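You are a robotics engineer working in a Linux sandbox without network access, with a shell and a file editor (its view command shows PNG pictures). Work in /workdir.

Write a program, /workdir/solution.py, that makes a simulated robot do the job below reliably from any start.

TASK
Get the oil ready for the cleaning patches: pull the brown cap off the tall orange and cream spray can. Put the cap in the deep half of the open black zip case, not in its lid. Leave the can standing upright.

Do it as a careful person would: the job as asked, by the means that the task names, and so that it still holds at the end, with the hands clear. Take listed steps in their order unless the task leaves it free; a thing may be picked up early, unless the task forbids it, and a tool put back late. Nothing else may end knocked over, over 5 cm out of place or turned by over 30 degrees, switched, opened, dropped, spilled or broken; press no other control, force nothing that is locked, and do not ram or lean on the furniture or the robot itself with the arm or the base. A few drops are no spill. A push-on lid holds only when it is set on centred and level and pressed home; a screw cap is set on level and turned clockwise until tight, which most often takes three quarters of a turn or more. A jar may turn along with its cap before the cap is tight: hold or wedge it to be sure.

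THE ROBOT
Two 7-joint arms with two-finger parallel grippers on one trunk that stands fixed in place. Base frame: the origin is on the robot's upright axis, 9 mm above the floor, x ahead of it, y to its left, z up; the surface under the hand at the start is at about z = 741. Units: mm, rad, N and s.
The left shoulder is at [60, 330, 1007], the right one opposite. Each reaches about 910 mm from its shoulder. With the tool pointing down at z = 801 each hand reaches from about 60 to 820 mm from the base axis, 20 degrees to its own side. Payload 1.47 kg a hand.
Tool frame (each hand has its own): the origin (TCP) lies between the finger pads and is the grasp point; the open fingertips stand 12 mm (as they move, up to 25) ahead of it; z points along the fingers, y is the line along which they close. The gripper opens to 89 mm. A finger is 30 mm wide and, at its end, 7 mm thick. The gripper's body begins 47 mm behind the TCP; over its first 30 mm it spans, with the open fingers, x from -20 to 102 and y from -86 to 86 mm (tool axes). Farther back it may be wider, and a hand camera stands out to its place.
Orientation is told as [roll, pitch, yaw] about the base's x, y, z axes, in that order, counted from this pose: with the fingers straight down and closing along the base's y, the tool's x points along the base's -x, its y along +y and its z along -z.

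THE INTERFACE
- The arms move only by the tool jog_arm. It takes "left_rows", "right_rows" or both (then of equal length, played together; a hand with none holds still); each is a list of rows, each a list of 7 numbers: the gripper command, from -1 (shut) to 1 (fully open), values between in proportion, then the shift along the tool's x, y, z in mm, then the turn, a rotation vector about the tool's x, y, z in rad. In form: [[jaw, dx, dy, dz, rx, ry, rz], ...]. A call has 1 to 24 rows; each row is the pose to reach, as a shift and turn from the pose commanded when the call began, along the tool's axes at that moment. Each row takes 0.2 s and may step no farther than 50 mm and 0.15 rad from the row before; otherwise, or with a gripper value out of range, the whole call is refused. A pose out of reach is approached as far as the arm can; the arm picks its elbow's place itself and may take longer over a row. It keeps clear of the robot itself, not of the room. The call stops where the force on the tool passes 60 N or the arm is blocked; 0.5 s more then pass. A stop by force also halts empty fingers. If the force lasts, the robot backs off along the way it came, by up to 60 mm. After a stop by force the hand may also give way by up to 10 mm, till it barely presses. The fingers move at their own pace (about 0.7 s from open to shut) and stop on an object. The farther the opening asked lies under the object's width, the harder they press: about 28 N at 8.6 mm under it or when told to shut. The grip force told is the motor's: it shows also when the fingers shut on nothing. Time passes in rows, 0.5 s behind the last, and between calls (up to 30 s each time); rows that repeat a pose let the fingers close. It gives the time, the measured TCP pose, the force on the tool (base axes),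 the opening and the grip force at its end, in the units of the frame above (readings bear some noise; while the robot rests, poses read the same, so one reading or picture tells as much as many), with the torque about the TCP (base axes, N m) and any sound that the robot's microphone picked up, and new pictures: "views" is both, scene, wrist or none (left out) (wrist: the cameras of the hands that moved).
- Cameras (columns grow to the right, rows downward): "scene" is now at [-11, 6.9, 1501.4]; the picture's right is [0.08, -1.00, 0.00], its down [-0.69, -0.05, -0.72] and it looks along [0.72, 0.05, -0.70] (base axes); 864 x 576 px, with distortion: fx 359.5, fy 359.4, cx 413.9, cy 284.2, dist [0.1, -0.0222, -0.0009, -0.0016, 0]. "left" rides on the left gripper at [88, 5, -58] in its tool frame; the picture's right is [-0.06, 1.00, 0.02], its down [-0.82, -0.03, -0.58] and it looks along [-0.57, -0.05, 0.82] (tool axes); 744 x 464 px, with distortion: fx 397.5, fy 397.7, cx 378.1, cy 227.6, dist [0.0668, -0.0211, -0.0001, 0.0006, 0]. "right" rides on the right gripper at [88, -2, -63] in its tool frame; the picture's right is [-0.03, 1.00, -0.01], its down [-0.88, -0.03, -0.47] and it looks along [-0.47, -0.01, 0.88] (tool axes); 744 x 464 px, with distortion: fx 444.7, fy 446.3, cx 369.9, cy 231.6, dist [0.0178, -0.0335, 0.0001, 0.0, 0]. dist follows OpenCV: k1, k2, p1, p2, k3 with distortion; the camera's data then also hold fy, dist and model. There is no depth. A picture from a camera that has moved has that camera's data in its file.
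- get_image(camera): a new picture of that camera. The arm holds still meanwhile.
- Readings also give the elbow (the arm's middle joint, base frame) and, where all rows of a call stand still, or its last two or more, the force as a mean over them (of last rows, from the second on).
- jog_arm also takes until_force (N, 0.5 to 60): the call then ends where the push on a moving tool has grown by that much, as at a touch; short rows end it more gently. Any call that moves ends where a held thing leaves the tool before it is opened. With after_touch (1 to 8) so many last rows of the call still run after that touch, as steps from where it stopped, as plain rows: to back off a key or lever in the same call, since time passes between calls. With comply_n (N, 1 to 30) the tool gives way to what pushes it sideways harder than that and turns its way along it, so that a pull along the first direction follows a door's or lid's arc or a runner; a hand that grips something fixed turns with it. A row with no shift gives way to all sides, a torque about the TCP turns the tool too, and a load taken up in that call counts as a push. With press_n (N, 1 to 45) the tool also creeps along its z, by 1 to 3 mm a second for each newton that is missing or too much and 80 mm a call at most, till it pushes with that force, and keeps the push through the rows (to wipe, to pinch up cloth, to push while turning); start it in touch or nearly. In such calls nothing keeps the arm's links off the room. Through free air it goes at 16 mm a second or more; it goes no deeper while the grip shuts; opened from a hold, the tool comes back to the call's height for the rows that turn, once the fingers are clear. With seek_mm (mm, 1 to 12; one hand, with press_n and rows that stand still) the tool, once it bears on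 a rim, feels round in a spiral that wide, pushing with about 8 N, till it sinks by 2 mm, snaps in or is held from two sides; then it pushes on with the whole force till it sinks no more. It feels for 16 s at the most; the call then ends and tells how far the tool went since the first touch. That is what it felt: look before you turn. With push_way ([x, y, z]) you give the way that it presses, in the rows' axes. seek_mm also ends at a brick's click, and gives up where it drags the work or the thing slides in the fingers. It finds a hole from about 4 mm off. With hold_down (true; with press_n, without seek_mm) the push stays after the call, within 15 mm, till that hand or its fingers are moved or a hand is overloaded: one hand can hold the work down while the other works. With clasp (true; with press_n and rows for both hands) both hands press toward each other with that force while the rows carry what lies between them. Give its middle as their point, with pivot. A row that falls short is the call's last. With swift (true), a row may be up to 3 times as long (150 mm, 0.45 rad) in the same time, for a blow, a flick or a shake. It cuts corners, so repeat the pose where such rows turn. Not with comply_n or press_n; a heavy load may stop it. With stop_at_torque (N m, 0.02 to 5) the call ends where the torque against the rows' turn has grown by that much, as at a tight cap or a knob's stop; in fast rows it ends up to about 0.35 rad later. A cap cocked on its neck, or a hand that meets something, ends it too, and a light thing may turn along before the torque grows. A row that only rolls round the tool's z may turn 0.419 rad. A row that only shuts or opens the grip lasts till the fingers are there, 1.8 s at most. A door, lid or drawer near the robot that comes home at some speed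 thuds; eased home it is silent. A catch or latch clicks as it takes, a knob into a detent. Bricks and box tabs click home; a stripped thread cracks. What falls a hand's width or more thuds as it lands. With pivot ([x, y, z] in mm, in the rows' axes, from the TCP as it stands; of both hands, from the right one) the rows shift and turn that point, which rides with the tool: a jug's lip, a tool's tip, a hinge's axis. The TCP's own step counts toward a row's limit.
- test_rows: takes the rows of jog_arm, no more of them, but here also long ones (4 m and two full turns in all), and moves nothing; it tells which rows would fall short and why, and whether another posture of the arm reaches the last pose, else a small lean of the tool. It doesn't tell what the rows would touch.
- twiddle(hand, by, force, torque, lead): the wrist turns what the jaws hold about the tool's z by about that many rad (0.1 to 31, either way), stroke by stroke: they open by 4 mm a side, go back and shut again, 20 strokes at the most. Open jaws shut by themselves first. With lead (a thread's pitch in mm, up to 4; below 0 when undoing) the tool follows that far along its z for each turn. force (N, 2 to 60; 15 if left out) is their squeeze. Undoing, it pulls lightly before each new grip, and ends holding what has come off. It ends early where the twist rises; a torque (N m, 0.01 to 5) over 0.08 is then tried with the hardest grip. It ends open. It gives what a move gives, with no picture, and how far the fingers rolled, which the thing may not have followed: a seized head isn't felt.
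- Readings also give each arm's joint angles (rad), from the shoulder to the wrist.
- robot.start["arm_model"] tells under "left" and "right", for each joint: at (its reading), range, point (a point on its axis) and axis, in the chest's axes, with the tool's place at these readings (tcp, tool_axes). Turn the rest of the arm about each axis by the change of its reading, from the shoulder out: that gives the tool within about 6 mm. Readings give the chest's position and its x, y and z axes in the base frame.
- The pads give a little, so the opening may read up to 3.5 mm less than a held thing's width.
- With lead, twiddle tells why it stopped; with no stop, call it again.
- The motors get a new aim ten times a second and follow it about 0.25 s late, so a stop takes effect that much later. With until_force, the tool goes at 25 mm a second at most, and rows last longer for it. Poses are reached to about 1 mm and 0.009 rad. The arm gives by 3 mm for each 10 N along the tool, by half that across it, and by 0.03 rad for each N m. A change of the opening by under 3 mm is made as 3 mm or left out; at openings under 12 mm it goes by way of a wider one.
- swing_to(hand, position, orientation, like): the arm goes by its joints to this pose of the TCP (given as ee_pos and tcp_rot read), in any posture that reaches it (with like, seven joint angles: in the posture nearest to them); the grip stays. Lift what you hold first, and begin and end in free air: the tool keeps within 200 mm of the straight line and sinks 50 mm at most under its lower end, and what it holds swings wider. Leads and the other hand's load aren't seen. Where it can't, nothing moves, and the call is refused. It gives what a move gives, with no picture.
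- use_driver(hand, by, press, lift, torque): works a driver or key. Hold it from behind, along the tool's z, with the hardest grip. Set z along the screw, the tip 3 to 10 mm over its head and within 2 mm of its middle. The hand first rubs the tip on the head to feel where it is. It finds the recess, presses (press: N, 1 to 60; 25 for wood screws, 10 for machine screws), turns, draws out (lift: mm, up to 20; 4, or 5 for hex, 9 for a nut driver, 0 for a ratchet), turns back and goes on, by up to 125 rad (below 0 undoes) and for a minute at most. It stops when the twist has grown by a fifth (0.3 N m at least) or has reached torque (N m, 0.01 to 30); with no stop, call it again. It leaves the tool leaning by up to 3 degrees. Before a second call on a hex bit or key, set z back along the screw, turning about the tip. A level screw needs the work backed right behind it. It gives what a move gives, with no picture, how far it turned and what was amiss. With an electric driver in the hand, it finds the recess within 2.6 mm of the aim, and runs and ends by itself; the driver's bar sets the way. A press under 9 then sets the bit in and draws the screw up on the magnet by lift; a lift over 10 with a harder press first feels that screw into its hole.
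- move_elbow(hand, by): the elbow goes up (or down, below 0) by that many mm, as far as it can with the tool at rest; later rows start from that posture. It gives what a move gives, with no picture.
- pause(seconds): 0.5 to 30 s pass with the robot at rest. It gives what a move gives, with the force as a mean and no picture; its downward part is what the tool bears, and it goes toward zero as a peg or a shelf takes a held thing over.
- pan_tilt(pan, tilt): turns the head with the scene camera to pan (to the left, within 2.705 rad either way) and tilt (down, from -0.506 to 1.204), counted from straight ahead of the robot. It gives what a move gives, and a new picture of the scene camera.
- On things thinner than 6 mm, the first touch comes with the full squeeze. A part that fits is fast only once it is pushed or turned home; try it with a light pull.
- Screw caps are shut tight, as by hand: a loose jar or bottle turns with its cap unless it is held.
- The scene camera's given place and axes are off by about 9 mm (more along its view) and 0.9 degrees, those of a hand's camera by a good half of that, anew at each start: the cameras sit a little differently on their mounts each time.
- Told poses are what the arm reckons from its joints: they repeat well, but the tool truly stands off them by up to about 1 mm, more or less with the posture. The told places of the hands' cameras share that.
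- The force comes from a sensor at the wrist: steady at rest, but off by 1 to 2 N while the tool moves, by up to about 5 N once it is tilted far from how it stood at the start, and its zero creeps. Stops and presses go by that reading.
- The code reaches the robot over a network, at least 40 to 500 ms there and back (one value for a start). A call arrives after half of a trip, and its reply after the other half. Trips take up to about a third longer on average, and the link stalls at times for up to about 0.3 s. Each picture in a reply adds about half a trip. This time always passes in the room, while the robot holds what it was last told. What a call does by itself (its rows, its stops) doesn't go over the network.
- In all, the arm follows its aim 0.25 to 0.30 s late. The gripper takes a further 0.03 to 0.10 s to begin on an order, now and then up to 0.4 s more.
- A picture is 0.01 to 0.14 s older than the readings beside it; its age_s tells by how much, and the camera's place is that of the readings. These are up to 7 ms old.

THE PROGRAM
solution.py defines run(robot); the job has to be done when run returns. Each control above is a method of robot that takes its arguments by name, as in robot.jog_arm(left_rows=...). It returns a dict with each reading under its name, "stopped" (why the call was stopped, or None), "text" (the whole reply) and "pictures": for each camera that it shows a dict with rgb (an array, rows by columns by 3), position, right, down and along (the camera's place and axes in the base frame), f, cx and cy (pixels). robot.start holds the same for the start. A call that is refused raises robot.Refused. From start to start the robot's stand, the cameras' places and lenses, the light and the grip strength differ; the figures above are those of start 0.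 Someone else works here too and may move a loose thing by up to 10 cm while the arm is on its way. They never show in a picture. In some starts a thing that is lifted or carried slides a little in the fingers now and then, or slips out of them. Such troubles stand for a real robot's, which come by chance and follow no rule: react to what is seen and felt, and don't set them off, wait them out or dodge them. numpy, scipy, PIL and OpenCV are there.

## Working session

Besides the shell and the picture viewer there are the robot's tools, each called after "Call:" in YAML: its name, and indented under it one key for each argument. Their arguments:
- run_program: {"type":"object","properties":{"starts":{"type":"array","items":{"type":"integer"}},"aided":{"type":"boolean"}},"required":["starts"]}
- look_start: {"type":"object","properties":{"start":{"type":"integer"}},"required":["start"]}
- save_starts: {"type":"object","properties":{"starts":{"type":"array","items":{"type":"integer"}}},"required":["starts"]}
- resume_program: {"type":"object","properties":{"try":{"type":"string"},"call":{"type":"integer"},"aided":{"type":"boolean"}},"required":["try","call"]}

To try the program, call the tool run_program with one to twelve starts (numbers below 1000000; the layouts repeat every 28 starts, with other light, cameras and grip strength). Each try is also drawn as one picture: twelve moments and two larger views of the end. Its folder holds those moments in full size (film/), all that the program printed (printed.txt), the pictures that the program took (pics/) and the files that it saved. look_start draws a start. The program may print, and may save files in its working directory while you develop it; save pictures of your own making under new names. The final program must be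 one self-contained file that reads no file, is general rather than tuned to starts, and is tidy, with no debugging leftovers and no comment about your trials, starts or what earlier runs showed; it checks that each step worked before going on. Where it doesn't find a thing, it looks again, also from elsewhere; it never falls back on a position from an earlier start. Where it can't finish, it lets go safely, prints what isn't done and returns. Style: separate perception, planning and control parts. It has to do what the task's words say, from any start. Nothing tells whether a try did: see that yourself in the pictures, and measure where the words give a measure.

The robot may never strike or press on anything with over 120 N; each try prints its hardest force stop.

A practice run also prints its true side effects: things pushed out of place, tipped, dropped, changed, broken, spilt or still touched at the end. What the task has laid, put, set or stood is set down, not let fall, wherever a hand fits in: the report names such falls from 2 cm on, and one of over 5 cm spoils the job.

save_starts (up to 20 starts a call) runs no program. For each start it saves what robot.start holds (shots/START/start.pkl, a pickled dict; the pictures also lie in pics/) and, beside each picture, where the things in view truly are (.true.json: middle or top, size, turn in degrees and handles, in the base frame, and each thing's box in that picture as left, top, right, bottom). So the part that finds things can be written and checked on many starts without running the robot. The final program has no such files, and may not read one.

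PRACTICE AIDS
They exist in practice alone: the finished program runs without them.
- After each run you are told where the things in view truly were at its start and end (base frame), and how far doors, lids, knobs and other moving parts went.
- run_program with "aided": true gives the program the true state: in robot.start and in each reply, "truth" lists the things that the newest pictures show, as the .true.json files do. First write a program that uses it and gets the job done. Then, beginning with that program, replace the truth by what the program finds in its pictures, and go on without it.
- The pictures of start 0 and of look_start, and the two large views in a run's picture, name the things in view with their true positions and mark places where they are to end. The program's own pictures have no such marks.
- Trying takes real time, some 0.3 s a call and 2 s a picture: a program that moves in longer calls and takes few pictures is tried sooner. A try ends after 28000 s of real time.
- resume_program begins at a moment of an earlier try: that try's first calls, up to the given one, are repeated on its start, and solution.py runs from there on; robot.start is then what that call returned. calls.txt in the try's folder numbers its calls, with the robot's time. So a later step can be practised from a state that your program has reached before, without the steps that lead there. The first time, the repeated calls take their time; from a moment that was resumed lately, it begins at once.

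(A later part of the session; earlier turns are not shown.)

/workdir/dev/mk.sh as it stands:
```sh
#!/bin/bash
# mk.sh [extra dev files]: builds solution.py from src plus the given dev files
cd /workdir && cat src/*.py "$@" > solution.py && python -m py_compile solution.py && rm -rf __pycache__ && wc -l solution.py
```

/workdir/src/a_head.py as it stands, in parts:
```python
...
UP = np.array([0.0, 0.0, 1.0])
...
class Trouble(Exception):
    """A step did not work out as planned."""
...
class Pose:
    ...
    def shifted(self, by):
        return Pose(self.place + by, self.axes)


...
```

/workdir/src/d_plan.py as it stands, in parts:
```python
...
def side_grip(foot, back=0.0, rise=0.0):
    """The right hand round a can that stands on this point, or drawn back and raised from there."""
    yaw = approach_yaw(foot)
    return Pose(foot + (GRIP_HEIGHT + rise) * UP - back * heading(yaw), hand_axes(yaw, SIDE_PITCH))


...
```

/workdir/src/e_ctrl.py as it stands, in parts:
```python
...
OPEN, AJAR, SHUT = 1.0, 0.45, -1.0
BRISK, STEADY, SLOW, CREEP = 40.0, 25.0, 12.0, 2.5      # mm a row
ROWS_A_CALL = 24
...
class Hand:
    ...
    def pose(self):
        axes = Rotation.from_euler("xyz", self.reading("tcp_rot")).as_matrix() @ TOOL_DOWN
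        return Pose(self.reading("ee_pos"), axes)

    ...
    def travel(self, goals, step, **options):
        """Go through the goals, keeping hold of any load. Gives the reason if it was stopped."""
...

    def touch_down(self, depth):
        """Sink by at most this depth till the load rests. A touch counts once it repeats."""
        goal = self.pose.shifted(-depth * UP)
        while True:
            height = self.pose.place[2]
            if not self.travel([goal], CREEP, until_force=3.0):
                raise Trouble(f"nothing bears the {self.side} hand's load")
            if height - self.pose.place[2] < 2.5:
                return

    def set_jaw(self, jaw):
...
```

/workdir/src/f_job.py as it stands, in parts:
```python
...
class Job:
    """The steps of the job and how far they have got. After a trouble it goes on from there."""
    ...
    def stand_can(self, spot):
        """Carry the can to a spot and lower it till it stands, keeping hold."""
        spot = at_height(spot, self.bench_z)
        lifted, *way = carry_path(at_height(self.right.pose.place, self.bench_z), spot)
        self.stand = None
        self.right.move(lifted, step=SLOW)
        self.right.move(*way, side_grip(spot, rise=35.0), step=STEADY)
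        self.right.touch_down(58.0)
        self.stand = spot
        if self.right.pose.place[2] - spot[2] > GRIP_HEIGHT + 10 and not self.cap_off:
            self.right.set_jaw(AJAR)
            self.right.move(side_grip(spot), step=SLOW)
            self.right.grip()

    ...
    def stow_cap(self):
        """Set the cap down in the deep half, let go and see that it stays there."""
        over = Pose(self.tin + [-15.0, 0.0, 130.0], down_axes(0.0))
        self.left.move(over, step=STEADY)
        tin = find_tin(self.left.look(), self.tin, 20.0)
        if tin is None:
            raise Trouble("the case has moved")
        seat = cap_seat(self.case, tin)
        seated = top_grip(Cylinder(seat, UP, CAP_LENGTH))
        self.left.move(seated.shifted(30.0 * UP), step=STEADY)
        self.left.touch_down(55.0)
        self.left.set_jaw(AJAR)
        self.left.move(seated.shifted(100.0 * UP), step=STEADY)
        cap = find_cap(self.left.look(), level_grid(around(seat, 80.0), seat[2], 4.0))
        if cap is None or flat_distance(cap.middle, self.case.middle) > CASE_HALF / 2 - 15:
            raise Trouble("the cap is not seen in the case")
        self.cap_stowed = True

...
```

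Call:
run_program:
  starts: [13,14,15]
  aided: true

```text
start 13: the program ran to its end; ended at 110 s after 46 calls; force stops 0; side effects: none; picture: runs/007_start13/film.png
truly, at the start (base frame, mm): gun oil can middle [930.0, -232.0, 827.0], turned -95.0 degrees; cleaning kit case top [358.0, 177.0, 757.0], turned -85.0 degrees; air rifle middle [512.0, 250.0, 791.0], turned -56.0 degrees; lid middle [401.0, 148.0, 770.0], turned -177.0 degrees; rifle trigger middle [540.0, 173.0, 787.0], turned to -0.0 degrees (shut 0.0, open 10.0); small oil bottle middle [398.0, 185.0, 771.0], turned -177.0 degrees; patch tin lid middle [337.0, 159.0, 780.0], turned -87.0 degrees; safety catch middle [610.0, 169.0, 818.0], slid to -4.0 (shut -4.0, open 4.0); cleaning kit case middle [358.0, 173.0, 777.0], turned -85.0 degrees; instruction card middle [452.0, 283.0, 784.0], its own corners [[394.0, 332.0, 754.0], [456.0, 209.0, 754.0], [509.0, 235.0, 814.0], [447.0, 358.0, 814.0]], 79% lying open; muzzle guide middle [340.0, 218.0, 769.0], turned -77.0 degrees; scope zoom ring middle [643.0, 225.0, 837.0], turned to 0.0 degrees (shut 0.0, open 90.0); patch tin middle [337.0, 159.0, 769.0], turned -87.0 degrees; elevation dial middle [625.0, 305.0, 845.0], turned to -0.0 degrees (shut -90.0, open 90.0); kit case lid middle [373.0, 20.0, 774.0], turned to 189.6 degrees (shut 0.0, open 200.0); eyepiece ring middle [684.0, 163.0, 841.0], turned to -0.0 degrees (shut -90.0, open 90.0)
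truly, at the end (base frame, mm): gun oil can middle [931.0, -231.0, 827.0], turned -93.0 degrees; cleaning kit case top [360.0, 177.0, 757.0], turned -86.0 degrees; pull-through cable middle [493.0, 376.0, 828.0]; scope objective lens middle [504.0, 431.0, 820.0], turned to 48.0 degrees (shut 0.0, open 96.0); instruction card middle [452.0, 283.0, 784.0], its own corners [[394.0, 332.0, 754.0], [456.0, 209.0, 754.0], [509.0, 235.0, 814.0], [447.0, 358.0, 814.0]], 79% lying open; kit case zip middle [308.0, 256.0, 792.0], slid to -0.0 (shut 0.0, open 92.0); elevation dial middle [625.0, 305.0, 845.0], turned to -0.0 degrees (shut -90.0, open 90.0); cleaning patch middle [558.0, -502.0, 750.0], its own corners [[543.0, -469.0, 751.0], [556.0, -539.0, 750.0], [574.0, -536.0, 750.0], [561.0, -466.0, 750.0]], 100% lying open; muzzle guide middle [343.0, 218.0, 770.0], turned -78.0 degrees; cleaning patch middle [590.0, -505.0, 750.0], its own corners [[582.0, -469.0, 750.0], [580.0, -540.0, 750.0], [598.0, -541.0, 750.0], [600.0, -470.0, 751.0]], 100% lying open; pull-through grip middle [303.0, 660.0, 725.0], turned -146.0 degrees; gun oil can cap middle [337.0, 165.0, 808.0], turned -100.0 degrees; small oil bottle middle [400.0, 184.0, 771.0], turned -176.0 degrees; cleaning patch middle [622.0, -507.0, 750.0], its own corners [[605.0, -474.0, 750.0], [622.0, -543.0, 750.0], [640.0, -539.0, 751.0], [622.0, -470.0, 750.0]], 100% lying open; scope zoom ring middle [643.0, 225.0, 837.0], turned to 0.0 degrees (shut 0.0, open 90.0); cleaning kit case middle [360.0, 172.0, 777.0], turned -86.0 degrees
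truly, parts that move: rifle trigger turns from 0 (shut) to 10 (open) degrees: -0 at the start, -0 to -0 on the way, -0 at the end; safety catch slides from -4 (shut) to 4 (open) mm: -4 at the start, -4 to -4 on the way, -4 at the end; scope zoom ring turns from 0 (shut) to 90 (open) degrees: 0 at the start, 0 to 0 on the way, 0 at the end; elevation dial turns from -90 (shut) to 90 (open) degrees: -0 at the start, -0 to -0 on the way, -0 at the end; kit case lid turns from 0 (shut) to 200 (open) degrees: 189.6 at the start, 189.6 to 189.6 on the way, 189.6 at the end; eyepiece ring turns from -90 (shut) to 90 (open) degrees: -0 at the start, -0 to -0 on the way, -0 at the end; scope objective lens turns from 0 (shut) to 96 (open) degrees: 48 at the start, 48 to 48 on the way, 48 at the end; windage dial turns from -90 (shut) to 90 (open) degrees: 0 at the start, 0 to 0 on the way, 0 at the end
Done: the cap is in the deep half of the case and the can stands upright.

start 14: the program ran to its end; ended at 109 s after 48 calls; force stops 0; side effects: none; picture: runs/007_start14/film.png
truly, at the start (base frame, mm): gun oil can middle [921.0, -320.0, 821.0], turned -105.0 degrees; cleaning kit case top [422.0, 176.0, 751.0], turned -95.0 degrees; patch tin lid middle [399.0, 161.0, 774.0], turned -97.0 degrees; lid middle [460.0, 141.0, 764.0], turned 174.0 degrees; kit case lid middle [412.0, 19.0, 767.0], turned to 189.6 degrees (shut 0.0, open 200.0); small oil bottle middle [463.0, 177.0, 764.0], turned 174.0 degrees; cleaning kit case middle [422.0, 172.0, 770.0], turned -95.0 degrees; patch tin middle [399.0, 161.0, 763.0], turned -97.0 degrees; rifle trigger middle [602.0, 143.0, 780.0], turned to -0.0 degrees (shut 0.0, open 10.0); air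 rifle middle [587.0, 223.0, 785.0], turned -65.0 degrees; muzzle guide middle [412.0, 220.0, 763.0], turned -87.0 degrees; kit case zip middle [383.0, 263.0, 786.0], slid to -0.0 (shut 0.0, open 92.0); safety catch middle [670.0, 128.0, 811.0], slid to -4.0 (shut -4.0, open 4.0); instruction card middle [532.0, 266.0, 777.0], its own corners [[483.0, 323.0, 748.0], [525.0, 191.0, 747.0], [581.0, 209.0, 807.0], [540.0, 341.0, 807.0]], 79% lying open; scope zoom ring middle [711.0, 177.0, 830.0], turned to 0.0 degrees (shut 0.0, open 90.0); gun cleaning mat middle [628.0, 116.0, 743.0], its own corners [[367.0, 636.0, 730.0], [613.0, -468.0, 745.0], [984.0, -365.0, 745.0], [637.0, 589.0, 727.0]], 100% lying open
truly, at the end (base frame, mm): gun oil can middle [922.0, -321.0, 821.0], turned -105.0 degrees; cleaning kit case top [424.0, 176.0, 751.0], turned -95.0 degrees; pull-through cable middle [588.0, 351.0, 821.0]; scope objective lens middle [608.0, 403.0, 814.0], turned to 48.0 degrees (shut 0.0, open 96.0); kit case zip middle [386.0, 263.0, 786.0], slid to 0.0 (shut 0.0, open 92.0); cleaning patch middle [510.0, -527.0, 744.0], its own corners [[501.0, -492.0, 745.0], [502.0, -563.0, 743.0], [520.0, -562.0, 743.0], [519.0, -491.0, 744.0]], 100% lying open; instruction card middle [532.0, 266.0, 777.0], its own corners [[483.0, 323.0, 748.0], [525.0, 191.0, 747.0], [581.0, 209.0, 807.0], [540.0, 341.0, 807.0]], 79% lying open; cleaning patch middle [542.0, -534.0, 744.0], its own corners [[540.0, -498.0, 743.0], [526.0, -567.0, 743.0], [543.0, -571.0, 743.0], [557.0, -501.0, 745.0]], 100% lying open; muzzle guide middle [414.0, 219.0, 764.0], turned -87.0 degrees; pull-through grip middle [446.0, 662.0, 718.0], turned -155.0 degrees; gun oil can cap middle [408.0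, 164.0, 801.0], turned -106.0 degrees; cleaning patch middle [573.0, -542.0, 744.0], its own corners [[561.0, -507.0, 743.0], [567.0, -578.0, 744.0], [585.0, -576.0, 745.0], [579.0, -505.0, 743.0]], 100% lying open; small oil bottle middle [465.0, 176.0, 765.0], turned 175.0 degrees; patch tin lid middle [401.0, 161.0, 774.0], turned -97.0 degrees; cleaning patch middle [604.0, -550.0, 744.0], its own corners [[598.0, -514.0, 743.0], [592.0, -585.0, 744.0], [610.0, -586.0, 743.0], [616.0, -515.0, 743.0]], 100% lying open; cleaning kit case middle [424.0, 171.0, 770.0], turned -95.0 degrees
truly, parts that move: kit case lid turns from 0 (shut) to 200 (open) degrees: 189.6 at the start, 189.4 to 189.6 on the way, 189.6 at the end; rifle trigger turns from 0 (shut) to 10 (open) degrees: -0 at the start, -0 to -0 on the way, -0 at the end; kit case zip slides from 0 (shut) to 92 (open) mm: -0 at the start, -0 to -0 on the way, 0 at the end; safety catch slides from -4 (shut) to 4 (open) mm: -4 at the start, -4 to -4 on the way, -4 at the end; scope zoom ring turns from 0 (shut) to 90 (open) degrees: 0 at the start, 0 to 0 on the way, 0 at the end; scope objective lens turns from 0 (shut) to 96 (open) degrees: 48 at the start, 48 to 48 on the way, 48 at the end; gun oil can button slides from 0 (shut) to 3 (open) mm: -0 at the start, -0 to -0 on the way, -0 at the end
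Done: the cap is in the deep half of the case and the can stands upright.

start 15: the program ran to its end; ended at 95 s after 46 calls; force stops 0; side effects: none; picture: runs/007_start15/film.png
truly, at the start (base frame, mm): gun oil can middle [901.0, -262.0, 823.0], turned -102.0 degrees; cleaning kit case top [376.0, 207.0, 753.0], turned -92.0 degrees; patch tin lid middle [354.0, 191.0, 775.0], turned -94.0 degrees; kit case lid middle [374.0, 49.0, 769.0], turned to 189.6 degrees (shut 0.0, open 200.0); lid middle [416.0, 173.0, 766.0], turned 177.0 degrees; cleaning kit case middle [376.0, 202.0, 772.0], turned -92.0 degrees; patch tin middle [354.0, 191.0, 765.0], turned -94.0 degrees; small oil bottle middle [417.0, 210.0, 766.0], turned 177.0 degrees; muzzle guide middle [363.0, 250.0, 765.0], turned -84.0 degrees; kit case zip middle [332.0, 292.0, 787.0], slid to -0.0 (shut 0.0, open 92.0); rifle trigger middle [557.0, 183.0, 782.0], turned to -0.0 degrees (shut 0.0, open 10.0); air rifle middle [538.0, 263.0, 786.0], turned -62.0 degrees; instruction card middle [481.0, 302.0, 779.0], its own corners [[429.0, 356.0, 749.0], [478.0, 227.0, 749.0], [533.0, 248.0, 809.0], [484.0, 377.0, 809.0]], 79% lying open; safety catch middle [626.0, 171.0, 813.0], slid to -4.0 (shut -4.0, open 4.0); scope zoom ring middle [664.0, 223.0, 832.0], turned to 0.0 degrees (shut 0.0, open 90.0); gun cleaning mat middle [585.0, 157.0, 745.0], its own corners [[296.0, 663.0, 732.0], [601.0, -426.0, 747.0], [966.0, -304.0, 747.0], [568.0, 630.0, 729.0]], 100% lying open
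truly, at the end (base frame, mm): gun oil can middle [902.0, -264.0, 823.0], turned -96.0 degrees; cleaning kit case top [378.0, 206.0, 753.0], turned -92.0 degrees; pull-through cable middle [532.0, 390.0, 823.0]; scope objective lens middle [549.0, 443.0, 816.0], turned to 48.0 degrees (shut 0.0, open 96.0); kit case zip middle [336.0, 291.0, 787.0], slid to -0.0 (shut 0.0, open 92.0); instruction card middle [481.0, 302.0, 779.0], its own corners [[429.0, 356.0, 749.0], [478.0, 227.0, 749.0], [533.0, 248.0, 809.0], [484.0, 377.0, 809.0]], 79% lying open; cleaning patch middle [502.0, -491.0, 745.0], its own corners [[491.0, -456.0, 747.0], [495.0, -527.0, 745.0], [513.0, -526.0, 745.0], [508.0, -455.0, 745.0]], 100% lying open; cleaning patch middle [533.0, -496.0, 745.0], its own corners [[529.0, -460.0, 745.0], [519.0, -530.0, 745.0], [537.0, -533.0, 745.0], [547.0, -462.0, 746.0]], 100% lying open; muzzle guide middle [366.0, 249.0, 765.0], turned -84.0 degrees; gun oil can cap middle [356.0, 197.0, 803.0], turned -102.0 degrees; elevation dial middle [656.0, 305.0, 840.0], turned to -0.0 degrees (shut -90.0, open 90.0); cleaning patch middle [565.0, -502.0, 745.0], its own corners [[551.0, -468.0, 745.0], [561.0, -538.0, 745.0], [579.0, -536.0, 747.0], [569.0, -465.0, 745.0]], 100% lying open; stock wax tin lid middle [469.0, -647.0, 767.0], turned -56.0 degrees; small oil bottle middle [419.0, 208.0, 767.0], turned 159.0 degrees; stock wax tin middle [469.0, -647.0, 757.0], turned -56.0 degrees; cleaning kit case middle [378.0, 202.0, 772.0], turned -92.0 degrees
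truly, parts that move: kit case lid turns from 0 (shut) to 200 (open) degrees: 189.6 at the start, 189.4 to 189.6 on the way, 189.6 at the end; kit case zip slides from 0 (shut) to 92 (open) mm: -0 at the start, -0 to -0 on the way, -0 at the end; rifle trigger turns from 0 (shut) to 10 (open) degrees: -0 at the start, -0 to -0 on the way, -0 at the end; safety catch slides from -4 (shut) to 4 (open) mm: -4 at the start, -4 to -4 on the way, -4 at the end; scope zoom ring turns from 0 (shut) to 90 (open) degrees: 0 at the start, 0 to 0 on the way, 0 at the end; scope objective lens turns from 0 (shut) to 96 (open) degrees: 48 at the start, 48 to 48 on the way, 48 at the end; windage dial turns from -90 (shut) to 90 (open) degrees: 0 at the start, 0 to 0 on the way, 0 at the end; elevation dial turns from -90 (shut) to 90 (open) degrees: -0 at the start, -0 to -0 on the way, -0 at the end
Done: the cap is in the deep half of the case and the can stands upright.
```

```bash
cd /workdir && sed 's/ q\[.*el\[[^]]*\]//; s/jog_arm //; s/stopped in row/r/; s/: the force on the tool changed.*//' runs/007_start15/log.txt | awk '/truth/{ if ($0!=last) print; last=$0; next} {print}' | cut -c1-200
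```

```text
== clear_hands
1 L t4.5 [389.9, 480.2, 1089.8] [0.0, 0.0, 1.94] F[-0.1, 0.3, -0.3] gap 88.7 0.1 
        truth [('oil can', [901.0, -262.0, 823.0], 0), ('tin lid', [354.0, 191.0, 775.0], 0)]
2 R t6.9 [349.9, -400.3, 1079.9] [0.0, -0.47, 0.0] F[0.2, 0.0, 0.0] gap 88.7 0.1 
3 pan_tilt  
== locate_case
4 pan_tilt  
     > find_case Case([386.7 225.5 779. ],88) 0.6s
5 L t12.7 [397.1, 235.3, 985.8] [-0.0, 0.3, -3.14] F[0.7, 0.7, 1.8] gap 88.7 0.0 
6 get_image  left
     > camera_error ([-0.   2.1 -1.2], 0.98) 0.3s
     > find_deep_half Case([365.7 212.5 779. ],92) 0.0s
     > find_tin [353.6 190.4 778.3] 0.1s
     > work_spot [ 424. -152.  748.] 0.0s
== take_can
7 pan_tilt  
     > find_can Cyl([ 922.9 -257.2  741.1],[  0   0 100]) 0.3s
8 R t17.4 [695.1, -277.3, 927.2] [-0.0, -1.0, 0.09] F[0.0, 0.2, 0.0] gap 88.7 0.0 
        truth [('oil can', [901.0, -262.0, 823.0], 0), ('can cap', [901.0, -262.0, 903.0], 0), ('tin lid', [354.0, 191.0, 775.0], 0)]
9 get_image  right
     > camera_error ([ 8.3 -0.8 -8.2], 0.90) 0.2s
     > find_can Cyl([ 901.6 -265.6  747.8],[  0   0 100]) 0.2s
10 R t19.2 [781.8, -275.5, 897.7] [-0.0, -0.99, 0.08] F[0.2, 0.1, 0.1] gap 88.7 0.0 
11 get_image  right
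     > camera_error ([ 8.3 -0.8 -8.2], 0.90) 0.2s
     > find_can Cyl([ 899.5 -264.3  747.4],[  0   0 100]) 0.2s
12 R t23.2 [844.1, -269.1, 862.3] [-0.0, -0.99, 0.08] F[0.2, 0.3, -0.1] gap 88.7 0.1 
13 get_image  right
     > camera_error ([ 8.3 -0.8 -8.2], 0.90) 0.2s
     > fit (Cyl([ 899.6 -263.8  747.4],[  0   0 100]), 0.95) 0.1s
14 R t26.7 [900.5, -263.9, 842.7] [0.01, -0.99, 0.06] F[0.2, 0.4, 0.0] gap 88.7 0.1 
15 get_image  right
     > camera_error ([ 8.3 -0.8 -8.2], 0.90) 0.2s
     > fit (Cyl([ 900.  -262.9  747.4],[  0   0 100]), 0.95) 0.1s
16 R t28.0 [899.2, -262.9, 842.7] [-0.01, -1.0, 0.09] F[0.4, 0.5, 0.0] gap 88.7 0.1 
17 R t29.4 [899.4, -262.5, 842.8] [-0.01, -1.0, 0.09] F[0.1, 0.2, 0.0] gap 52.4 28.0 
== stand_can
18 R t31.3 [899.7, -263.2, 911.8] [-0.0, -0.99, 0.09] F[0.3, 0.1, -2.5] gap 52.4 27.9 
        truth [('oil can', [902.0, -263.0, 892.0], 1), ('can cap', [902.0, -263.0, 972.0], 1), ('tin lid', [354.0, 191.0, 775.0], 0)]
19 R t36.5 [423.5, -150.3, 878.6] [0.0, -1.0, 1.13] F[-0.2, 0.5, -2.1] gap 52.1 27.5 
        truth [('oil can', [424.0, -149.0, 858.0], 0), ('can cap', [424.0, -149.0, 938.0], 0), ('tin lid', [354.0, 191.0, 775.0], 0)]
20 R t40.9 [424.3, -150.1, 839.3] [0.0, -1.0, 1.13] F[0.3, 0.3, -0.3] gap 52.1 27.1 STOP r 19 (right hand)
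        truth [('oil can', [425.0, -149.0, 819.0], 0), ('can cap', [425.0, -149.0, 899.0], 0), ('tin lid', [354.0, 191.0, 775.0], 0)]
21 R t42.0 [424.1, -150.2, 839.3] [0.0, -1.0, 1.13] F[0.2, 0.0, 0.0] gap 52.1 27.0 STOP r 3 (right hand)
== pull_cap
22 L t44.6 [424.1, -152.3, 990.8] [-0.0, 0.0, -2.0] F[0.0, -0.1, 0.0] gap 88.7 0.1 
        truth [('oil can', [424.0, -150.0, 819.0], 0), ('can cap', [424.0, -150.0, 899.0], 0), ('tin lid', [354.0, 191.0, 775.0], 0)]
23 get_image  left
     > fit (Cyl([ 425.2 -149.   876.9],[  0   0 100]), 0.76) 0.1s
24 L t48.8 [424.6, -149.1, 909.2] [0.0, 0.0, -2.01] F[0.0, 0.0, -0.1] gap 88.7 0.1 
25 L t50.8 [425.2, -149.0, 909.2] [0.0, -0.0, -2.01] F[0.7, -0.9, -0.1] gap 51.5 27.8 
        truth [('oil can', [424.0, -149.0, 819.0], 0), ('can cap', [424.0, -149.0, 899.0], 0), ('tin lid', [354.0, 191.0, 775.0], 0)]
26 L t53.5 [425.0, -149.0, 933.1] [0.0, 0.0, -2.01] F[0.0, 0.1, -0.1] gap 51.5 27.7 HEARD pop 
        truth [('oil can', [424.0, -150.0, 819.0], 0), ('can cap', [424.0, -149.0, 923.0], 0), ('tin lid', [354.0, 191.0, 775.0], 0)]
27 L t54.7 [424.8, -148.9, 968.8] [-0.0, -0.0, -2.0] F[0.1, 0.1, 0.1] gap 51.5 28.0 
        truth [('oil can', [424.0, -150.0, 819.0], 0), ('can cap', [424.0, -149.0, 959.0], 0), ('tin lid', [354.0, 191.0, 775.0], 0)]
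== stow_cap
28 L t58.4 [339.2, 190.2, 907.8] [-0.0, 0.0, -3.14] F[0.1, -0.1, -0.3] gap 51.1 27.8 
        truth [('oil can', [424.0, -150.0, 819.0], 0), ('can cap', [338.0, 190.0, 903.0], 1), ('tin lid', [354.0, 191.0, 775.0], 0)]
29 get_image  left
        truth [('oil can', [424.0, -150.0, 819.0], 0), ('can cap', [338.0, 190.0, 902.0], 1), ('tin lid', [354.0, 191.0, 775.0], 0)]
     > find_tin [353.6 191.  779.1] 0.1s
30 L t59.9 [357.0, 197.1, 840.4] [0.0, 0.0, 3.14] F[-0.2, 0.0, -0.2] gap 51.1 27.7 
        truth [('oil can', [424.0, -150.0, 819.0], 0), ('can cap', [356.0, 197.0, 835.0], 1), ('tin lid', [354.0, 191.0, 775.0], 0)]
31 L t63.5 [357.2, 197.1, 808.2] [0.0, 0.0, 3.14] F[0.5, 0.1, 0.7] gap 51.1 27.3 STOP r 15 (left hand)
        truth [('oil can', [424.0, -150.0, 819.0], 0), ('can cap', [356.0, 197.0, 803.0], 1), ('tin lid', [355.0, 190.0, 775.0], 0)]
32 L t64.6 [357.2, 197.1, 808.2] [0.0, 0.0, 3.14] F[-0.2, -0.1, 1.2] gap 51.1 27.6 STOP r 2 (left hand)
        truth [('oil can', [424.0, -150.0, 819.0], 0), ('can cap', [356.0, 197.0, 803.0], 1), ('tin lid', [356.0, 190.0, 775.0], 0)]
33 L t65.8 [357.2, 197.2, 808.2] [0.0, 0.0, 3.14] F[0.0, 0.2, -0.1] gap 64.5 0.1 
        truth [('oil can', [424.0, -150.0, 819.0], 0), ('can cap', [356.0, 197.0, 803.0], 0), ('tin lid', [356.0, 190.0, 775.0], 0)]
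34 L t67.5 [356.9, 197.4, 911.0] [-0.0, -0.0, -3.14] F[-0.1, -0.1, -0.4] gap 64.8 0.1 
35 get_image  left
     > find_cap Cyl([357.2 197.7 784. ],[  0   0 100]) 0.1s
== take_can
== stand_can
36 R t69.8 [423.6, -150.8, 912.3] [0.0, -1.0, 1.12] F[-0.1, 0.4, -2.5] gap 52.1 27.0 
        truth [('oil can', [424.0, -150.0, 892.0], 0), ('can cap', [356.0, 197.0, 803.0], 0), ('tin lid', [356.0, 190.0, 775.0], 0)]
37 R t75.0 [900.0, -263.8, 878.5] [-0.01, -1.0, 0.09] F[0.1, 0.1, -1.7] gap 52.1 26.6 
        truth [('oil can', [901.0, -264.0, 855.0], 0), ('can cap', [356.0, 197.0, 803.0], 0), ('tin lid', [356.0, 190.0, 775.0], 0)]
38 R t78.8 [900.5, -263.8, 846.5] [-0.01, -1.0, 0.09] F[0.2, 0.1, 0.0] gap 52.1 26.6 STOP r 16 (right hand)
        truth [('oil can', [901.0, -264.0, 823.0], 0), ('can cap', [356.0, 197.0, 803.0], 0), ('tin lid', [356.0, 190.0, 775.0], 0)]
39 R t80.0 [900.5, -263.8, 846.5] [-0.01, -1.0, 0.09] F[0.2, 0.0, 0.6] gap 52.1 26.9 STOP r 3 (right hand)
        truth [('oil can', [901.0, -264.0, 823.0], 0), ('can cap', [356.0, 197.0, 803.0], 0), ('tin lid', [355.0, 190.0, 775.0], 0)]
== leave_can
40 R t81.3 [900.5, -263.9, 846.3] [-0.01, -1.0, 0.09] F[0.0, 0.1, -0.4] gap 63.9 0.0 
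        truth [('oil can', [902.0, -264.0, 823.0], 0), ('can cap', [356.0, 197.0, 803.0], 0), ('tin lid', [355.0, 190.0, 775.0], 0)]
41 R t82.7 [900.4, -263.9, 846.2] [-0.01, -1.0, 0.09] F[0.0, 0.2, -0.4] gap 88.7 0.1 
42 R t85.8 [780.4, -272.2, 897.7] [0.0, -0.99, 0.07] F[0.0, 0.1, -0.5] gap 88.7 0.0 
43 get_image  right
     > camera_error ([ 8.3 -0.8 -8.2], 0.90) 0.2s
     > find_can Cyl([ 901.9 -266.3  748.5],[  0   0 100]) 0.2s
== clear_hands
44 L t89.9 [389.4, 480.6, 1089.8] [0.0, 0.0, 1.94] F[0.1, -0.2, -0.2] gap 64.5 0.1 
        truth [('oil can', [902.0, -264.0, 823.0], 0)]
45 L t91.4 [389.3, 480.5, 1090.0] [0.0, 0.0, 1.94] F[0.2, -0.1, -0.2] gap 88.3 0.1 
46 R t95.0 [348.8, -399.3, 1078.9] [0.0, -0.48, 0.0] F[0.0, 0.3, -0.3] gap 88.7 0.0 
        truth [('oil can', [902.0, -264.0, 823.0], 0), ('can cap', [356.0, 197.0, 803.0], 0)]
```

View /workdir/runs/007_start15/film.png

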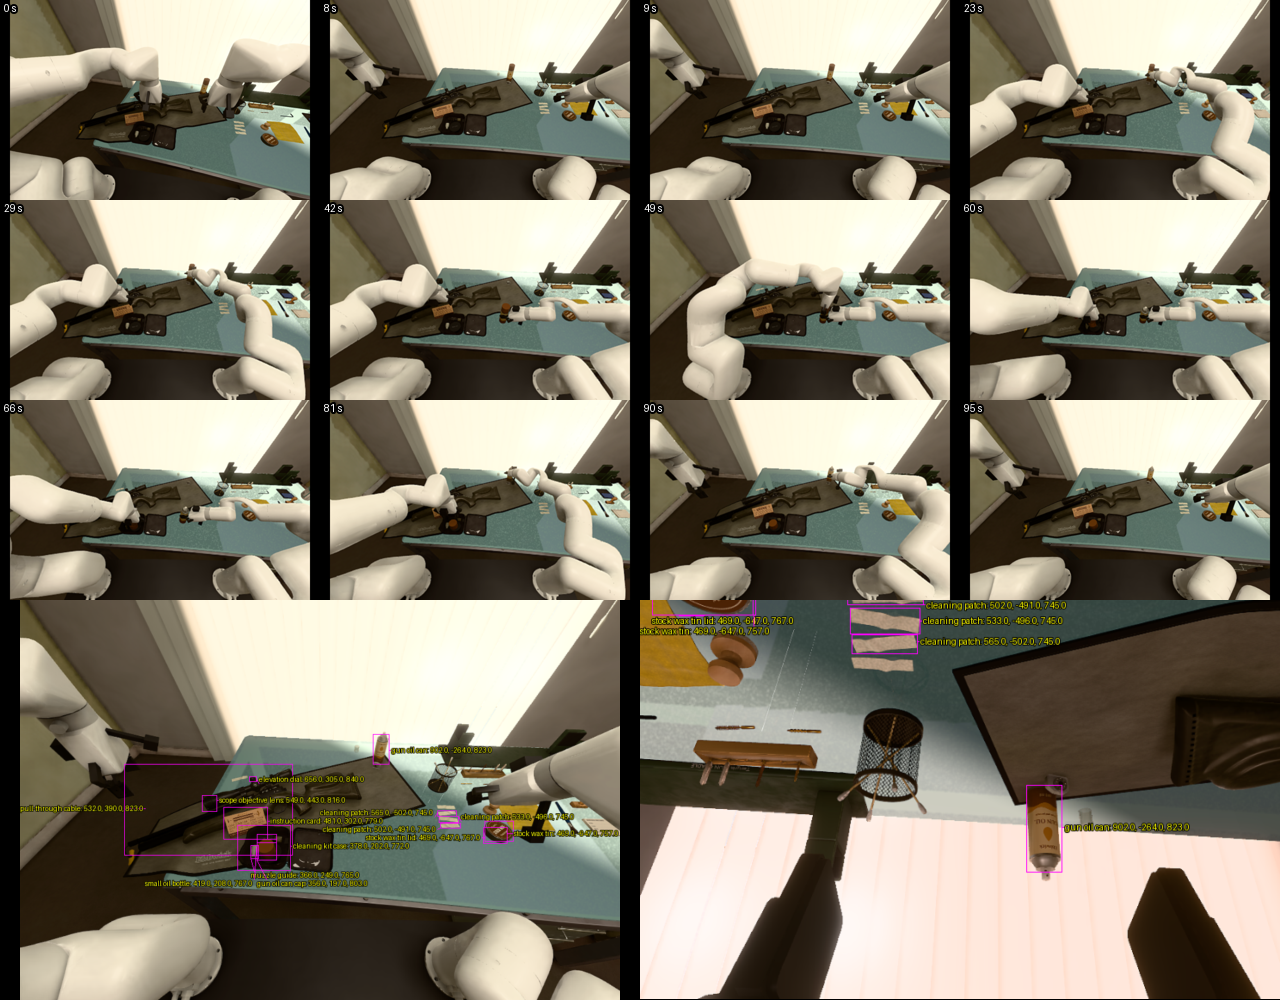

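```bash
cd /workdir && cat > dev/lg.sh <<'EOF'
#!/bin/bash
sed 's/ q\[.*el\[[^]]*\]//; s/jog_arm //; s/stopped in row/r/; s/: the force on the tool changed.*//; s/\.0\([],]\)/\1/g; s/, / /g' $1/log.txt | awk '/truth/{ if ($0!=last) print; last=$0; next} {print}' | tr -d "'" | cut -c1-220
EOF
chmod +x dev/lg.sh; for k in 13 14; do dev/lg.sh runs/007_start$k | grep -E '>|STOP|TROUBLE' | grep -v camera_error; echo; done
python - <<'EOF'
s=open('/workdir/src/e_ctrl.py').read()
s=s.replace('BRISK, STEADY, SLOW, CREEP = 40.0, 25.0, 12.0, 2.5      # mm a row','BRISK, STEADY, SLOW, CREEP, FEEL = 40.0, 25.0, 12.0, 2.5, 1.0       # mm a row')
s=s.replace('''        """Sink by at most this depth till the load rests. A touch counts once it repeats."""
        goal = self.pose.shifted(-depth * UP)
        while True:
            height = self.pose.place[2]
            if not self.travel([goal], CREEP, until_force=3.0):
                raise Trouble(f"nothing bears the {self.side} hand's load")
            if height - self.pose.place[2] < 2.5:
                return
''','''        """Sink till the load rests. A touch that comes well over the expected pose must repeat."""
        if self.pose.place[2] > expected.place[2] + 15:
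            self.travel([expected.shifted(12.0 * UP)], CREEP, until_force=2.0)
        while True:
            height = self.pose.place[2]
            if not self.travel([expected.shifted(-25.0 * UP)], FEEL, until_force=1.5):
                raise Trouble(f"nothing bears the {self.side} hand's load")
            if not expected.place[2] + 4 < self.pose.place[2] < height - 2:
                return
''').replace('def touch_down(self, depth)','def touch_down(self, expected)')
open('/workdir/src/e_ctrl.py','w').write(s)
s=open('/workdir/src/f_job.py').read()
s=s.replace('self.right.touch_down(58.0)','self.right.touch_down(side_grip(spot))').replace('self.left.touch_down(55.0)','self.left.touch_down(seated)')
open('/workdir/src/f_job.py','w').write(s)
s=open('/workdir/dev/wrap.py').read()
s+='''
_clear = Job.clear_hands
'''
EOF
dev/mk.sh dev/wrap.py
```

```text
     > find_case Case([381.3 185.5 779. ],92) 0.6s
     > find_deep_half Case([344.3 180.5 779. ],96) 0.0s
     > find_tin [335.4 158.7 782.5] 0.1s
     > work_spot [ 440. -152.  748.] 0.0s
     > find_can Cyl([ 964.2 -225.5  736.7],[  0   0 100]) 0.3s
     > find_can Cyl([ 939.5 -231.7  755.7],[  0   0 100]) 0.2s
     > find_can Cyl([ 934.4 -231.   755. ],[  0   0 100]) 0.2s
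     > fit (Cyl([ 935.9 -229.7  755. ],[  0   0 100]) 0.84) 0.1s
     > fit (Cyl([ 934. -229.  755.],[  0   0 100]) 0.70) 0.1s
20 R t48.8 [440.6 -149.8 854.2] [-0.01 -0.99 1.09] F[0.7 0.7 0.2] gap 51.9 20.0 STOP r 14 (right hand)
21 R t50.1 [440.4 -150.2 854.2] [-0.01 -0.99 1.09] F[0.8 0.3 0.4] gap 51.9 20.2 STOP r 2 (right hand)
     > fit (Cyl([ 439.1 -152.2  883.5],[  0   0 100]) 0.96) 0.1s
     > find_tin [335.9 159.3 783.7] 0.1s
31 L t73.4 [338.7 165 820.9] [0 -0 -3.14] F[0 0.1 0.8] gap 46.4 18.8 STOP r 12 (left hand)
32 L t74.8 [339 164.9 820.9] [0 -0 -3.14] F[0.2 0.3 1] gap 46.4 18.4 STOP r 3 (left hand)
     > find_cap Cyl([337.2 165.2 786.9],[  0   0 100]) 0.3s
38 R t90.8 [933.1 -229.9 862.6] [-0 -0.99 0.11] F[-0.9 -0.1 0.8] gap 51.9 20.2 STOP r 11 (right hand)
39 R t92.3 [933 -229.9 862.6] [-0 -0.99 0.11] F[0.2 0.1 0.7] gap 51.9 20.0 STOP r 3 (right hand)
     > find_can Cyl([ 936.4 -229.6  749.8],[  0   0 100]) 0.2s

     > find_case Case([412.1 189.1 779. ],84) 0.6s
     > find_deep_half Case([419.1 172.1 779. ],76) 0.0s
     > find_tin [397.1 160.7 775.1] 0.1s
     > work_spot [ 420. -156.  748.] 0.0s
     > find_can Cyl([ 903.  -308.3  734. ],[  0   0 100]) 0.3s
     > find_can Cyl([ 930.2 -320.   748.5],[  0   0 100]) 0.2s
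     > find_can Cyl([ 921.7 -319.9  746.1],[  0   0 100]) 0.2s
     > fit (Cyl([ 921.  -320.3  746.1],[  0   0 100]) 1.00) 0.1s
     > fit (Cyl([ 920.9 -320.2  746.1],[  0   0 100]) 0.91) 0.1s
21 R t46.5 [420.3 -157 838.3] [0 -0.99 1.12] F[-1.2 0.9 0.7] gap 52.5 27.9 STOP r 18 (right hand)
22 R t47.8 [419.2 -156.9 838.5] [0 -0.99 1.12] F[-1.1 0.8 1.1] gap 52.5 27.6 STOP r 2 (right hand)
     > fit (Cyl([ 419.6 -157.2  873.7],[  0   0 100]) 0.78) 0.1s
     > find_tin [398.9 160.  778.1] 0.1s
32 L t72.0 [405.9 163.7 811.4] [-0 0 -3.14] F[0.2 -0.1 0.9] gap 51.7 27.4 STOP r 14 (left hand)
33 L t73.3 [406.1 163.8 811.5] [-0 0 -3.14] F[0 0 1.1] gap 51.7 28.1 STOP r 2 (left hand)
     > find_cap Cyl([408.4 163.2 781.6],[  0   0 100]) 0.1s
40 R t90.5 [921.1 -320.8 841.1] [-0 -1 0.02] F[0.8 1.6 0.5] gap 52.5 28.0 STOP r 17 (right hand)
41 R t91.9 [921.1 -320.7 841.1] [-0 -1 0.01] F[0.8 1.7 1.1] gap 52.5 27.7 STOP r 3 (right hand)
     > find_can Cyl([ 922.6 -321.   741.9],[  0   0 100]) 0.2s

972 solution.py
```

Call:
run_program:
  starts: [28,29,30,31,32,33,34,35,36,37,38,39]
  aided: true

```text
start 28: the program ran to its end; ended at 99 s after 47 calls; force stops 0; side effects: none; picture: runs/008_start28/film.png
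truly, at the start (base frame, mm): gun oil can middle [901.0, -243.0, 819.0], turned -102.0 degrees; cleaning kit case top [379.0, 230.0, 749.0], turned -92.0 degrees; patch tin lid middle [357.0, 213.0, 772.0], turned -94.0 degrees; kit case lid middle [376.0, 72.0, 765.0], turned to 189.6 degrees (shut 0.0, open 200.0); lid middle [418.0, 196.0, 762.0], turned 176.0 degrees; patch tin middle [357.0, 213.0, 761.0], turned -94.0 degrees; cleaning kit case middle [379.0, 225.0, 769.0], turned -92.0 degrees; small oil bottle middle [420.0, 232.0, 762.0], turned 176.0 degrees; kit case zip middle [336.0, 314.0, 784.0], slid to -0.0 (shut 0.0, open 92.0); muzzle guide middle [367.0, 272.0, 761.0], turned -84.0 degrees; rifle trigger middle [560.0, 205.0, 779.0], turned to -0.0 degrees (shut 0.0, open 10.0); air rifle middle [541.0, 284.0, 783.0], turned -63.0 degrees; instruction card middle [485.0, 324.0, 775.0], its own corners [[433.0, 379.0, 746.0], [481.0, 249.0, 745.0], [536.0, 270.0, 805.0], [489.0, 399.0, 805.0]], 79% lying open; safety catch middle [629.0, 192.0, 809.0], slid to -4.0 (shut -4.0, open 4.0); scope zoom ring middle [668.0, 244.0, 828.0], turned to 0.0 degrees (shut 0.0, open 90.0); gun cleaning mat middle [588.0, 179.0, 742.0], its own corners [[302.0, 686.0, 728.0], [600.0, -405.0, 743.0], [966.0, -285.0, 743.0], [574.0, 652.0, 725.0]], 100% lying open
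truly, at the end (base frame, mm): gun oil can middle [902.0, -242.0, 819.0], turned -101.0 degrees; cleaning kit case top [379.0, 230.0, 749.0], turned -92.0 degrees; pull-through cable middle [536.0, 411.0, 819.0]; scope objective lens middle [553.0, 465.0, 812.0], turned to 48.0 degrees (shut 0.0, open 96.0); kit case zip middle [336.0, 315.0, 784.0], slid to 0.0 (shut 0.0, open 92.0); instruction card middle [485.0, 324.0, 775.0], its own corners [[433.0, 379.0, 746.0], [481.0, 249.0, 745.0], [536.0, 269.0, 805.0], [489.0, 399.0, 805.0]], 79% lying open; cleaning patch middle [500.0, -469.0, 742.0], its own corners [[489.0, -434.0, 743.0], [494.0, -505.0, 741.0], [512.0, -504.0, 741.0], [507.0, -433.0, 742.0]], 100% lying open; gun oil can cap middle [358.0, 219.0, 799.0], turned -107.0 degrees; muzzle guide middle [367.0, 273.0, 762.0], turned -84.0 degrees; cleaning patch middle [532.0, -475.0, 742.0], its own corners [[528.0, -438.0, 742.0], [518.0, -509.0, 741.0], [535.0, -511.0, 741.0], [546.0, -441.0, 743.0]], 100% lying open; elevation dial middle [660.0, 325.0, 836.0], turned to -0.0 degrees (shut -90.0, open 90.0); small oil bottle middle [420.0, 232.0, 763.0], turned 178.0 degrees; cleaning patch middle [563.0, -481.0, 742.0], its own corners [[550.0, -446.0, 741.0], [559.0, -517.0, 742.0], [577.0, -514.0, 743.0], [567.0, -444.0, 741.0]], 100% lying open; stock wax tin lid middle [539.0, -591.0, 764.0], turned -86.0 degrees; cleaning kit case middle [379.0, 225.0, 769.0], turned -92.0 degrees; patch tin lid middle [357.0, 214.0, 772.0], turned -94.0 degrees
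truly, parts that move: kit case lid turns from 0 (shut) to 200 (open) degrees: 189.6 at the start, 189.6 to 189.6 on the way, 189.6 at the end; kit case zip slides from 0 (shut) to 92 (open) mm: -0 at the start, -0 to -0 on the way, 0 at the end; rifle trigger turns from 0 (shut) to 10 (open) degrees: -0 at the start, -0 to -0 on the way, -0 at the end; safety catch slides from -4 (shut) to 4 (open) mm: -4 at the start, -4 to -4 on the way, -4 at the end; scope zoom ring turns from 0 (shut) to 90 (open) degrees: 0 at the start, 0 to 0 on the way, 0 at the end; scope objective lens turns from 0 (shut) to 96 (open) degrees: 48 at the start, 48 to 48 on the way, 48 at the end; elevation dial turns from -90 (shut) to 90 (open) degrees: -0 at the start, -0 to -0 on the way, -0 at the end; windage dial turns from -90 (shut) to 90 (open) degrees: 0 at the start, 0 to 0 on the way, 0 at the end
Done: the cap is in the deep half of the case and the can stands upright.

start 29: the program ran to its end; ended at 100 s after 51 calls; force stops 0; side effects: none; picture: runs/008_start29/film.png
truly, at the start (base frame, mm): gun oil can middle [910.0, -331.0, 819.0], turned -104.0 degrees; cleaning kit case top [410.0, 164.0, 749.0], turned -94.0 degrees; kit case lid middle [400.0, 6.0, 765.0], turned to 189.6 degrees (shut 0.0, open 200.0); patch tin lid middle [386.0, 148.0, 772.0], turned -96.0 degrees; lid middle [448.0, 128.0, 762.0], turned 174.0 degrees; patch tin middle [386.0, 148.0, 761.0], turned -96.0 degrees; cleaning kit case middle [409.0, 159.0, 769.0], turned -94.0 degrees; small oil bottle middle [450.0, 164.0, 762.0], turned 174.0 degrees; muzzle guide middle [399.0, 207.0, 761.0], turned -86.0 degrees; kit case zip middle [370.0, 250.0, 784.0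], slid to 0.0 (shut 0.0, open 92.0); rifle trigger middle [589.0, 131.0, 779.0], turned to -0.0 degrees (shut 0.0, open 10.0); air rifle middle [574.0, 211.0, 783.0], turned -65.0 degrees; safety catch middle [658.0, 115.0, 809.0], slid to -4.0 (shut -4.0, open 4.0); instruction card middle [519.0, 253.0, 775.0], its own corners [[470.0, 310.0, 746.0], [512.0, 179.0, 745.0], [568.0, 197.0, 806.0], [527.0, 328.0, 805.0]], 79% lying open; gun cleaning mat middle [616.0, 103.0, 742.0], its own corners [[353.0, 623.0, 728.0], [602.0, -480.0, 743.0], [973.0, -376.0, 743.0], [623.0, 577.0, 725.0]], 100% lying open; cleaning patch middle [500.0, -539.0, 742.0], its own corners [[491.0, -504.0, 743.0], [492.0, -575.0, 741.0], [510.0, -575.0, 741.0], [509.0, -504.0, 742.0]], 100% lying open
truly, at the end (base frame, mm): gun oil can middle [913.0, -331.0, 819.0], turned -99.0 degrees; cleaning kit case top [410.0, 163.0, 749.0], turned -95.0 degrees; pull-through cable middle [575.0, 338.0, 819.0]; scope objective lens middle [594.0, 391.0, 812.0], turned to 48.0 degrees (shut 0.0, open 96.0); kit case zip middle [371.0, 250.0, 784.0], slid to 0.0 (shut 0.0, open 92.0); cleaning patch middle [500.0, -539.0, 742.0], its own corners [[491.0, -504.0, 743.0], [492.0, -575.0, 741.0], [510.0, -575.0, 741.0], [509.0, -504.0, 742.0]], 100% lying open; instruction card middle [519.0, 253.0, 775.0], its own corners [[470.0, 310.0, 746.0], [512.0, 179.0, 745.0], [568.0, 197.0, 806.0], [527.0, 328.0, 805.0]], 79% lying open; cleaning patch middle [531.0, -547.0, 742.0], its own corners [[529.0, -510.0, 742.0], [516.0, -580.0, 741.0], [533.0, -583.0, 741.0], [547.0, -514.0, 743.0]], 100% lying open; pull-through grip middle [432.0, 649.0, 716.0], turned -155.0 degrees; muzzle guide middle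 [400.0, 207.0, 762.0], turned -86.0 degrees; cleaning patch middle [562.0, -554.0, 742.0], its own corners [[550.0, -519.0, 741.0], [557.0, -590.0, 742.0], [574.0, -588.0, 743.0], [568.0, -518.0, 741.0]], 100% lying open; gun oil can cap middle [391.0, 154.0, 799.0], turned -102.0 degrees; stock wax tin lid middle [456.0, -688.0, 764.0], turned -46.0 degrees; cleaning patch middle [594.0, -562.0, 742.0], its own corners [[587.0, -526.0, 741.0], [582.0, -597.0, 743.0], [600.0, -598.0, 742.0], [605.0, -527.0, 741.0]], 100% lying open
truly, parts that move: kit case lid turns from 0 (shut) to 200 (open) degrees: 189.6 at the start, 189.6 to 189.6 on the way, 189.6 at the end; kit case zip slides from 0 (shut) to 92 (open) mm: 0 at the start, 0 to 0 on the way, 0 at the end; rifle trigger turns from 0 (shut) to 10 (open) degrees: -0 at the start, -0 to -0 on the way, -0 at the end; safety catch slides from -4 (shut) to 4 (open) mm: -4 at the start, -4 to -4 on the way, -4 at the end; scope objective lens turns from 0 (shut) to 96 (open) degrees: 48 at the start, 48 to 48 on the way, 48 at the end; scope zoom ring turns from 0 (shut) to 90 (open) degrees: 0 at the start, 0 to 0 on the way, 0 at the end; elevation dial turns from -90 (shut) to 90 (open) degrees: -0 at the start, -0 to -0 on the way, -0 at the end; eyepiece ring turns from -90 (shut) to 90 (open) degrees: -0 at the start, -0 to -0 on the way, -0 at the end
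Done: the cap is in the deep half of the case and the can stands upright.

start 30: the program ran to its end; ended at 103 s after 47 calls; force stops 0; side effects: none; picture: runs/008_start30/film.png
truly, at the start (base frame, mm): gun oil can middle [915.0, -233.0, 833.0], turned -105.0 degrees; cleaning kit case top [419.0, 266.0, 763.0], turned -95.0 degrees; cleaning patch middle [503.0, -437.0, 755.0], its own corners [[494.0, -402.0, 757.0], [494.0, -473.0, 755.0], [512.0, -473.0, 755.0], [512.0, -402.0, 755.0]], 100% lying open; kit case lid middle [407.0, 109.0, 779.0], turned to 189.6 degrees (shut 0.0, open 200.0); cleaning patch middle [534.0, -445.0, 755.0], its own corners [[532.0, -408.0, 755.0], [518.0, -478.0, 755.0], [536.0, -482.0, 755.0], [550.0, -412.0, 756.0]], 100% lying open; patch tin lid middle [396.0, 251.0, 785.0], turned -97.0 degrees; cleaning patch middle [565.0, -453.0, 755.0], its own corners [[553.0, -418.0, 755.0], [559.0, -489.0, 755.0], [577.0, -487.0, 757.0], [571.0, -416.0, 755.0]], 100% lying open; lid middle [456.0, 230.0, 776.0], turned 173.0 degrees; stock wax tin lid middle [484.0, -526.0, 777.0], turned -128.0 degrees; patch tin middle [396.0, 251.0, 775.0], turned -97.0 degrees; cleaning kit case middle [419.0, 262.0, 782.0], turned -95.0 degrees; stock wax tin middle [484.0, -526.0, 767.0], turned -128.0 degrees; cleaning patch middle [597.0, -461.0, 755.0], its own corners [[590.0, -425.0, 755.0], [585.0, -496.0, 756.0], [603.0, -497.0, 755.0], [608.0, -426.0, 755.0]], 100% lying open; small oil bottle middle [460.0, 267.0, 776.0], turned 173.0 degrees; muzzle guide middle [409.0, 310.0, 775.0], turned -87.0 degrees; kit case zip middle [380.0, 353.0, 797.0], slid to -0.0 (shut 0.0, open 92.0)
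truly, at the end (base frame, mm): gun oil can middle [915.0, -234.0, 832.0], turned -105.0 degrees; cleaning kit case top [419.0, 266.0, 763.0], turned -95.0 degrees; kit case zip middle [381.0, 353.0, 797.0], slid to 0.0 (shut 0.0, open 92.0); pull-through cable middle [586.0, 439.0, 833.0]; scope objective lens middle [605.0, 492.0, 826.0], turned to 48.0 degrees (shut 0.0, open 96.0); gun oil can cap middle [397.0, 258.0, 813.0], turned -112.0 degrees; stock wax tin lid middle [484.0, -526.0, 777.0], turned -128.0 degrees; instruction card middle [529.0, 355.0, 789.0], its own corners [[481.0, 412.0, 759.0], [522.0, 281.0, 759.0], [578.0, 298.0, 819.0], [537.0, 430.0, 819.0]], 79% lying open; muzzle guide middle [409.0, 310.0, 775.0], turned -87.0 degrees; cleaning patch middle [503.0, -437.0, 755.0], its own corners [[494.0, -402.0, 757.0], [494.0, -473.0, 755.0], [512.0, -473.0, 755.0], [512.0, -402.0, 755.0]], 100% lying open; stock wax tin middle [484.0, -526.0, 767.0], turned -128.0 degrees; cleaning patch middle [534.0, -445.0, 755.0], its own corners [[532.0, -408.0, 755.0], [518.0, -478.0, 755.0], [536.0, -482.0, 755.0], [550.0, -412.0, 756.0]], 100% lying open; patch tin lid middle [396.0, 251.0, 785.0], turned -97.0 degrees; small oil bottle middle [460.0, 267.0, 776.0], turned 175.0 degrees; cleaning kit case middle [419.0, 262.0, 782.0], turned -95.0 degrees; cleaning patch middle [565.0, -453.0, 755.0], its own corners [[553.0, -418.0, 755.0], [559.0, -489.0, 755.0], [577.0, -487.0, 757.0], [571.0, -416.0, 755.0]], 100% lying open
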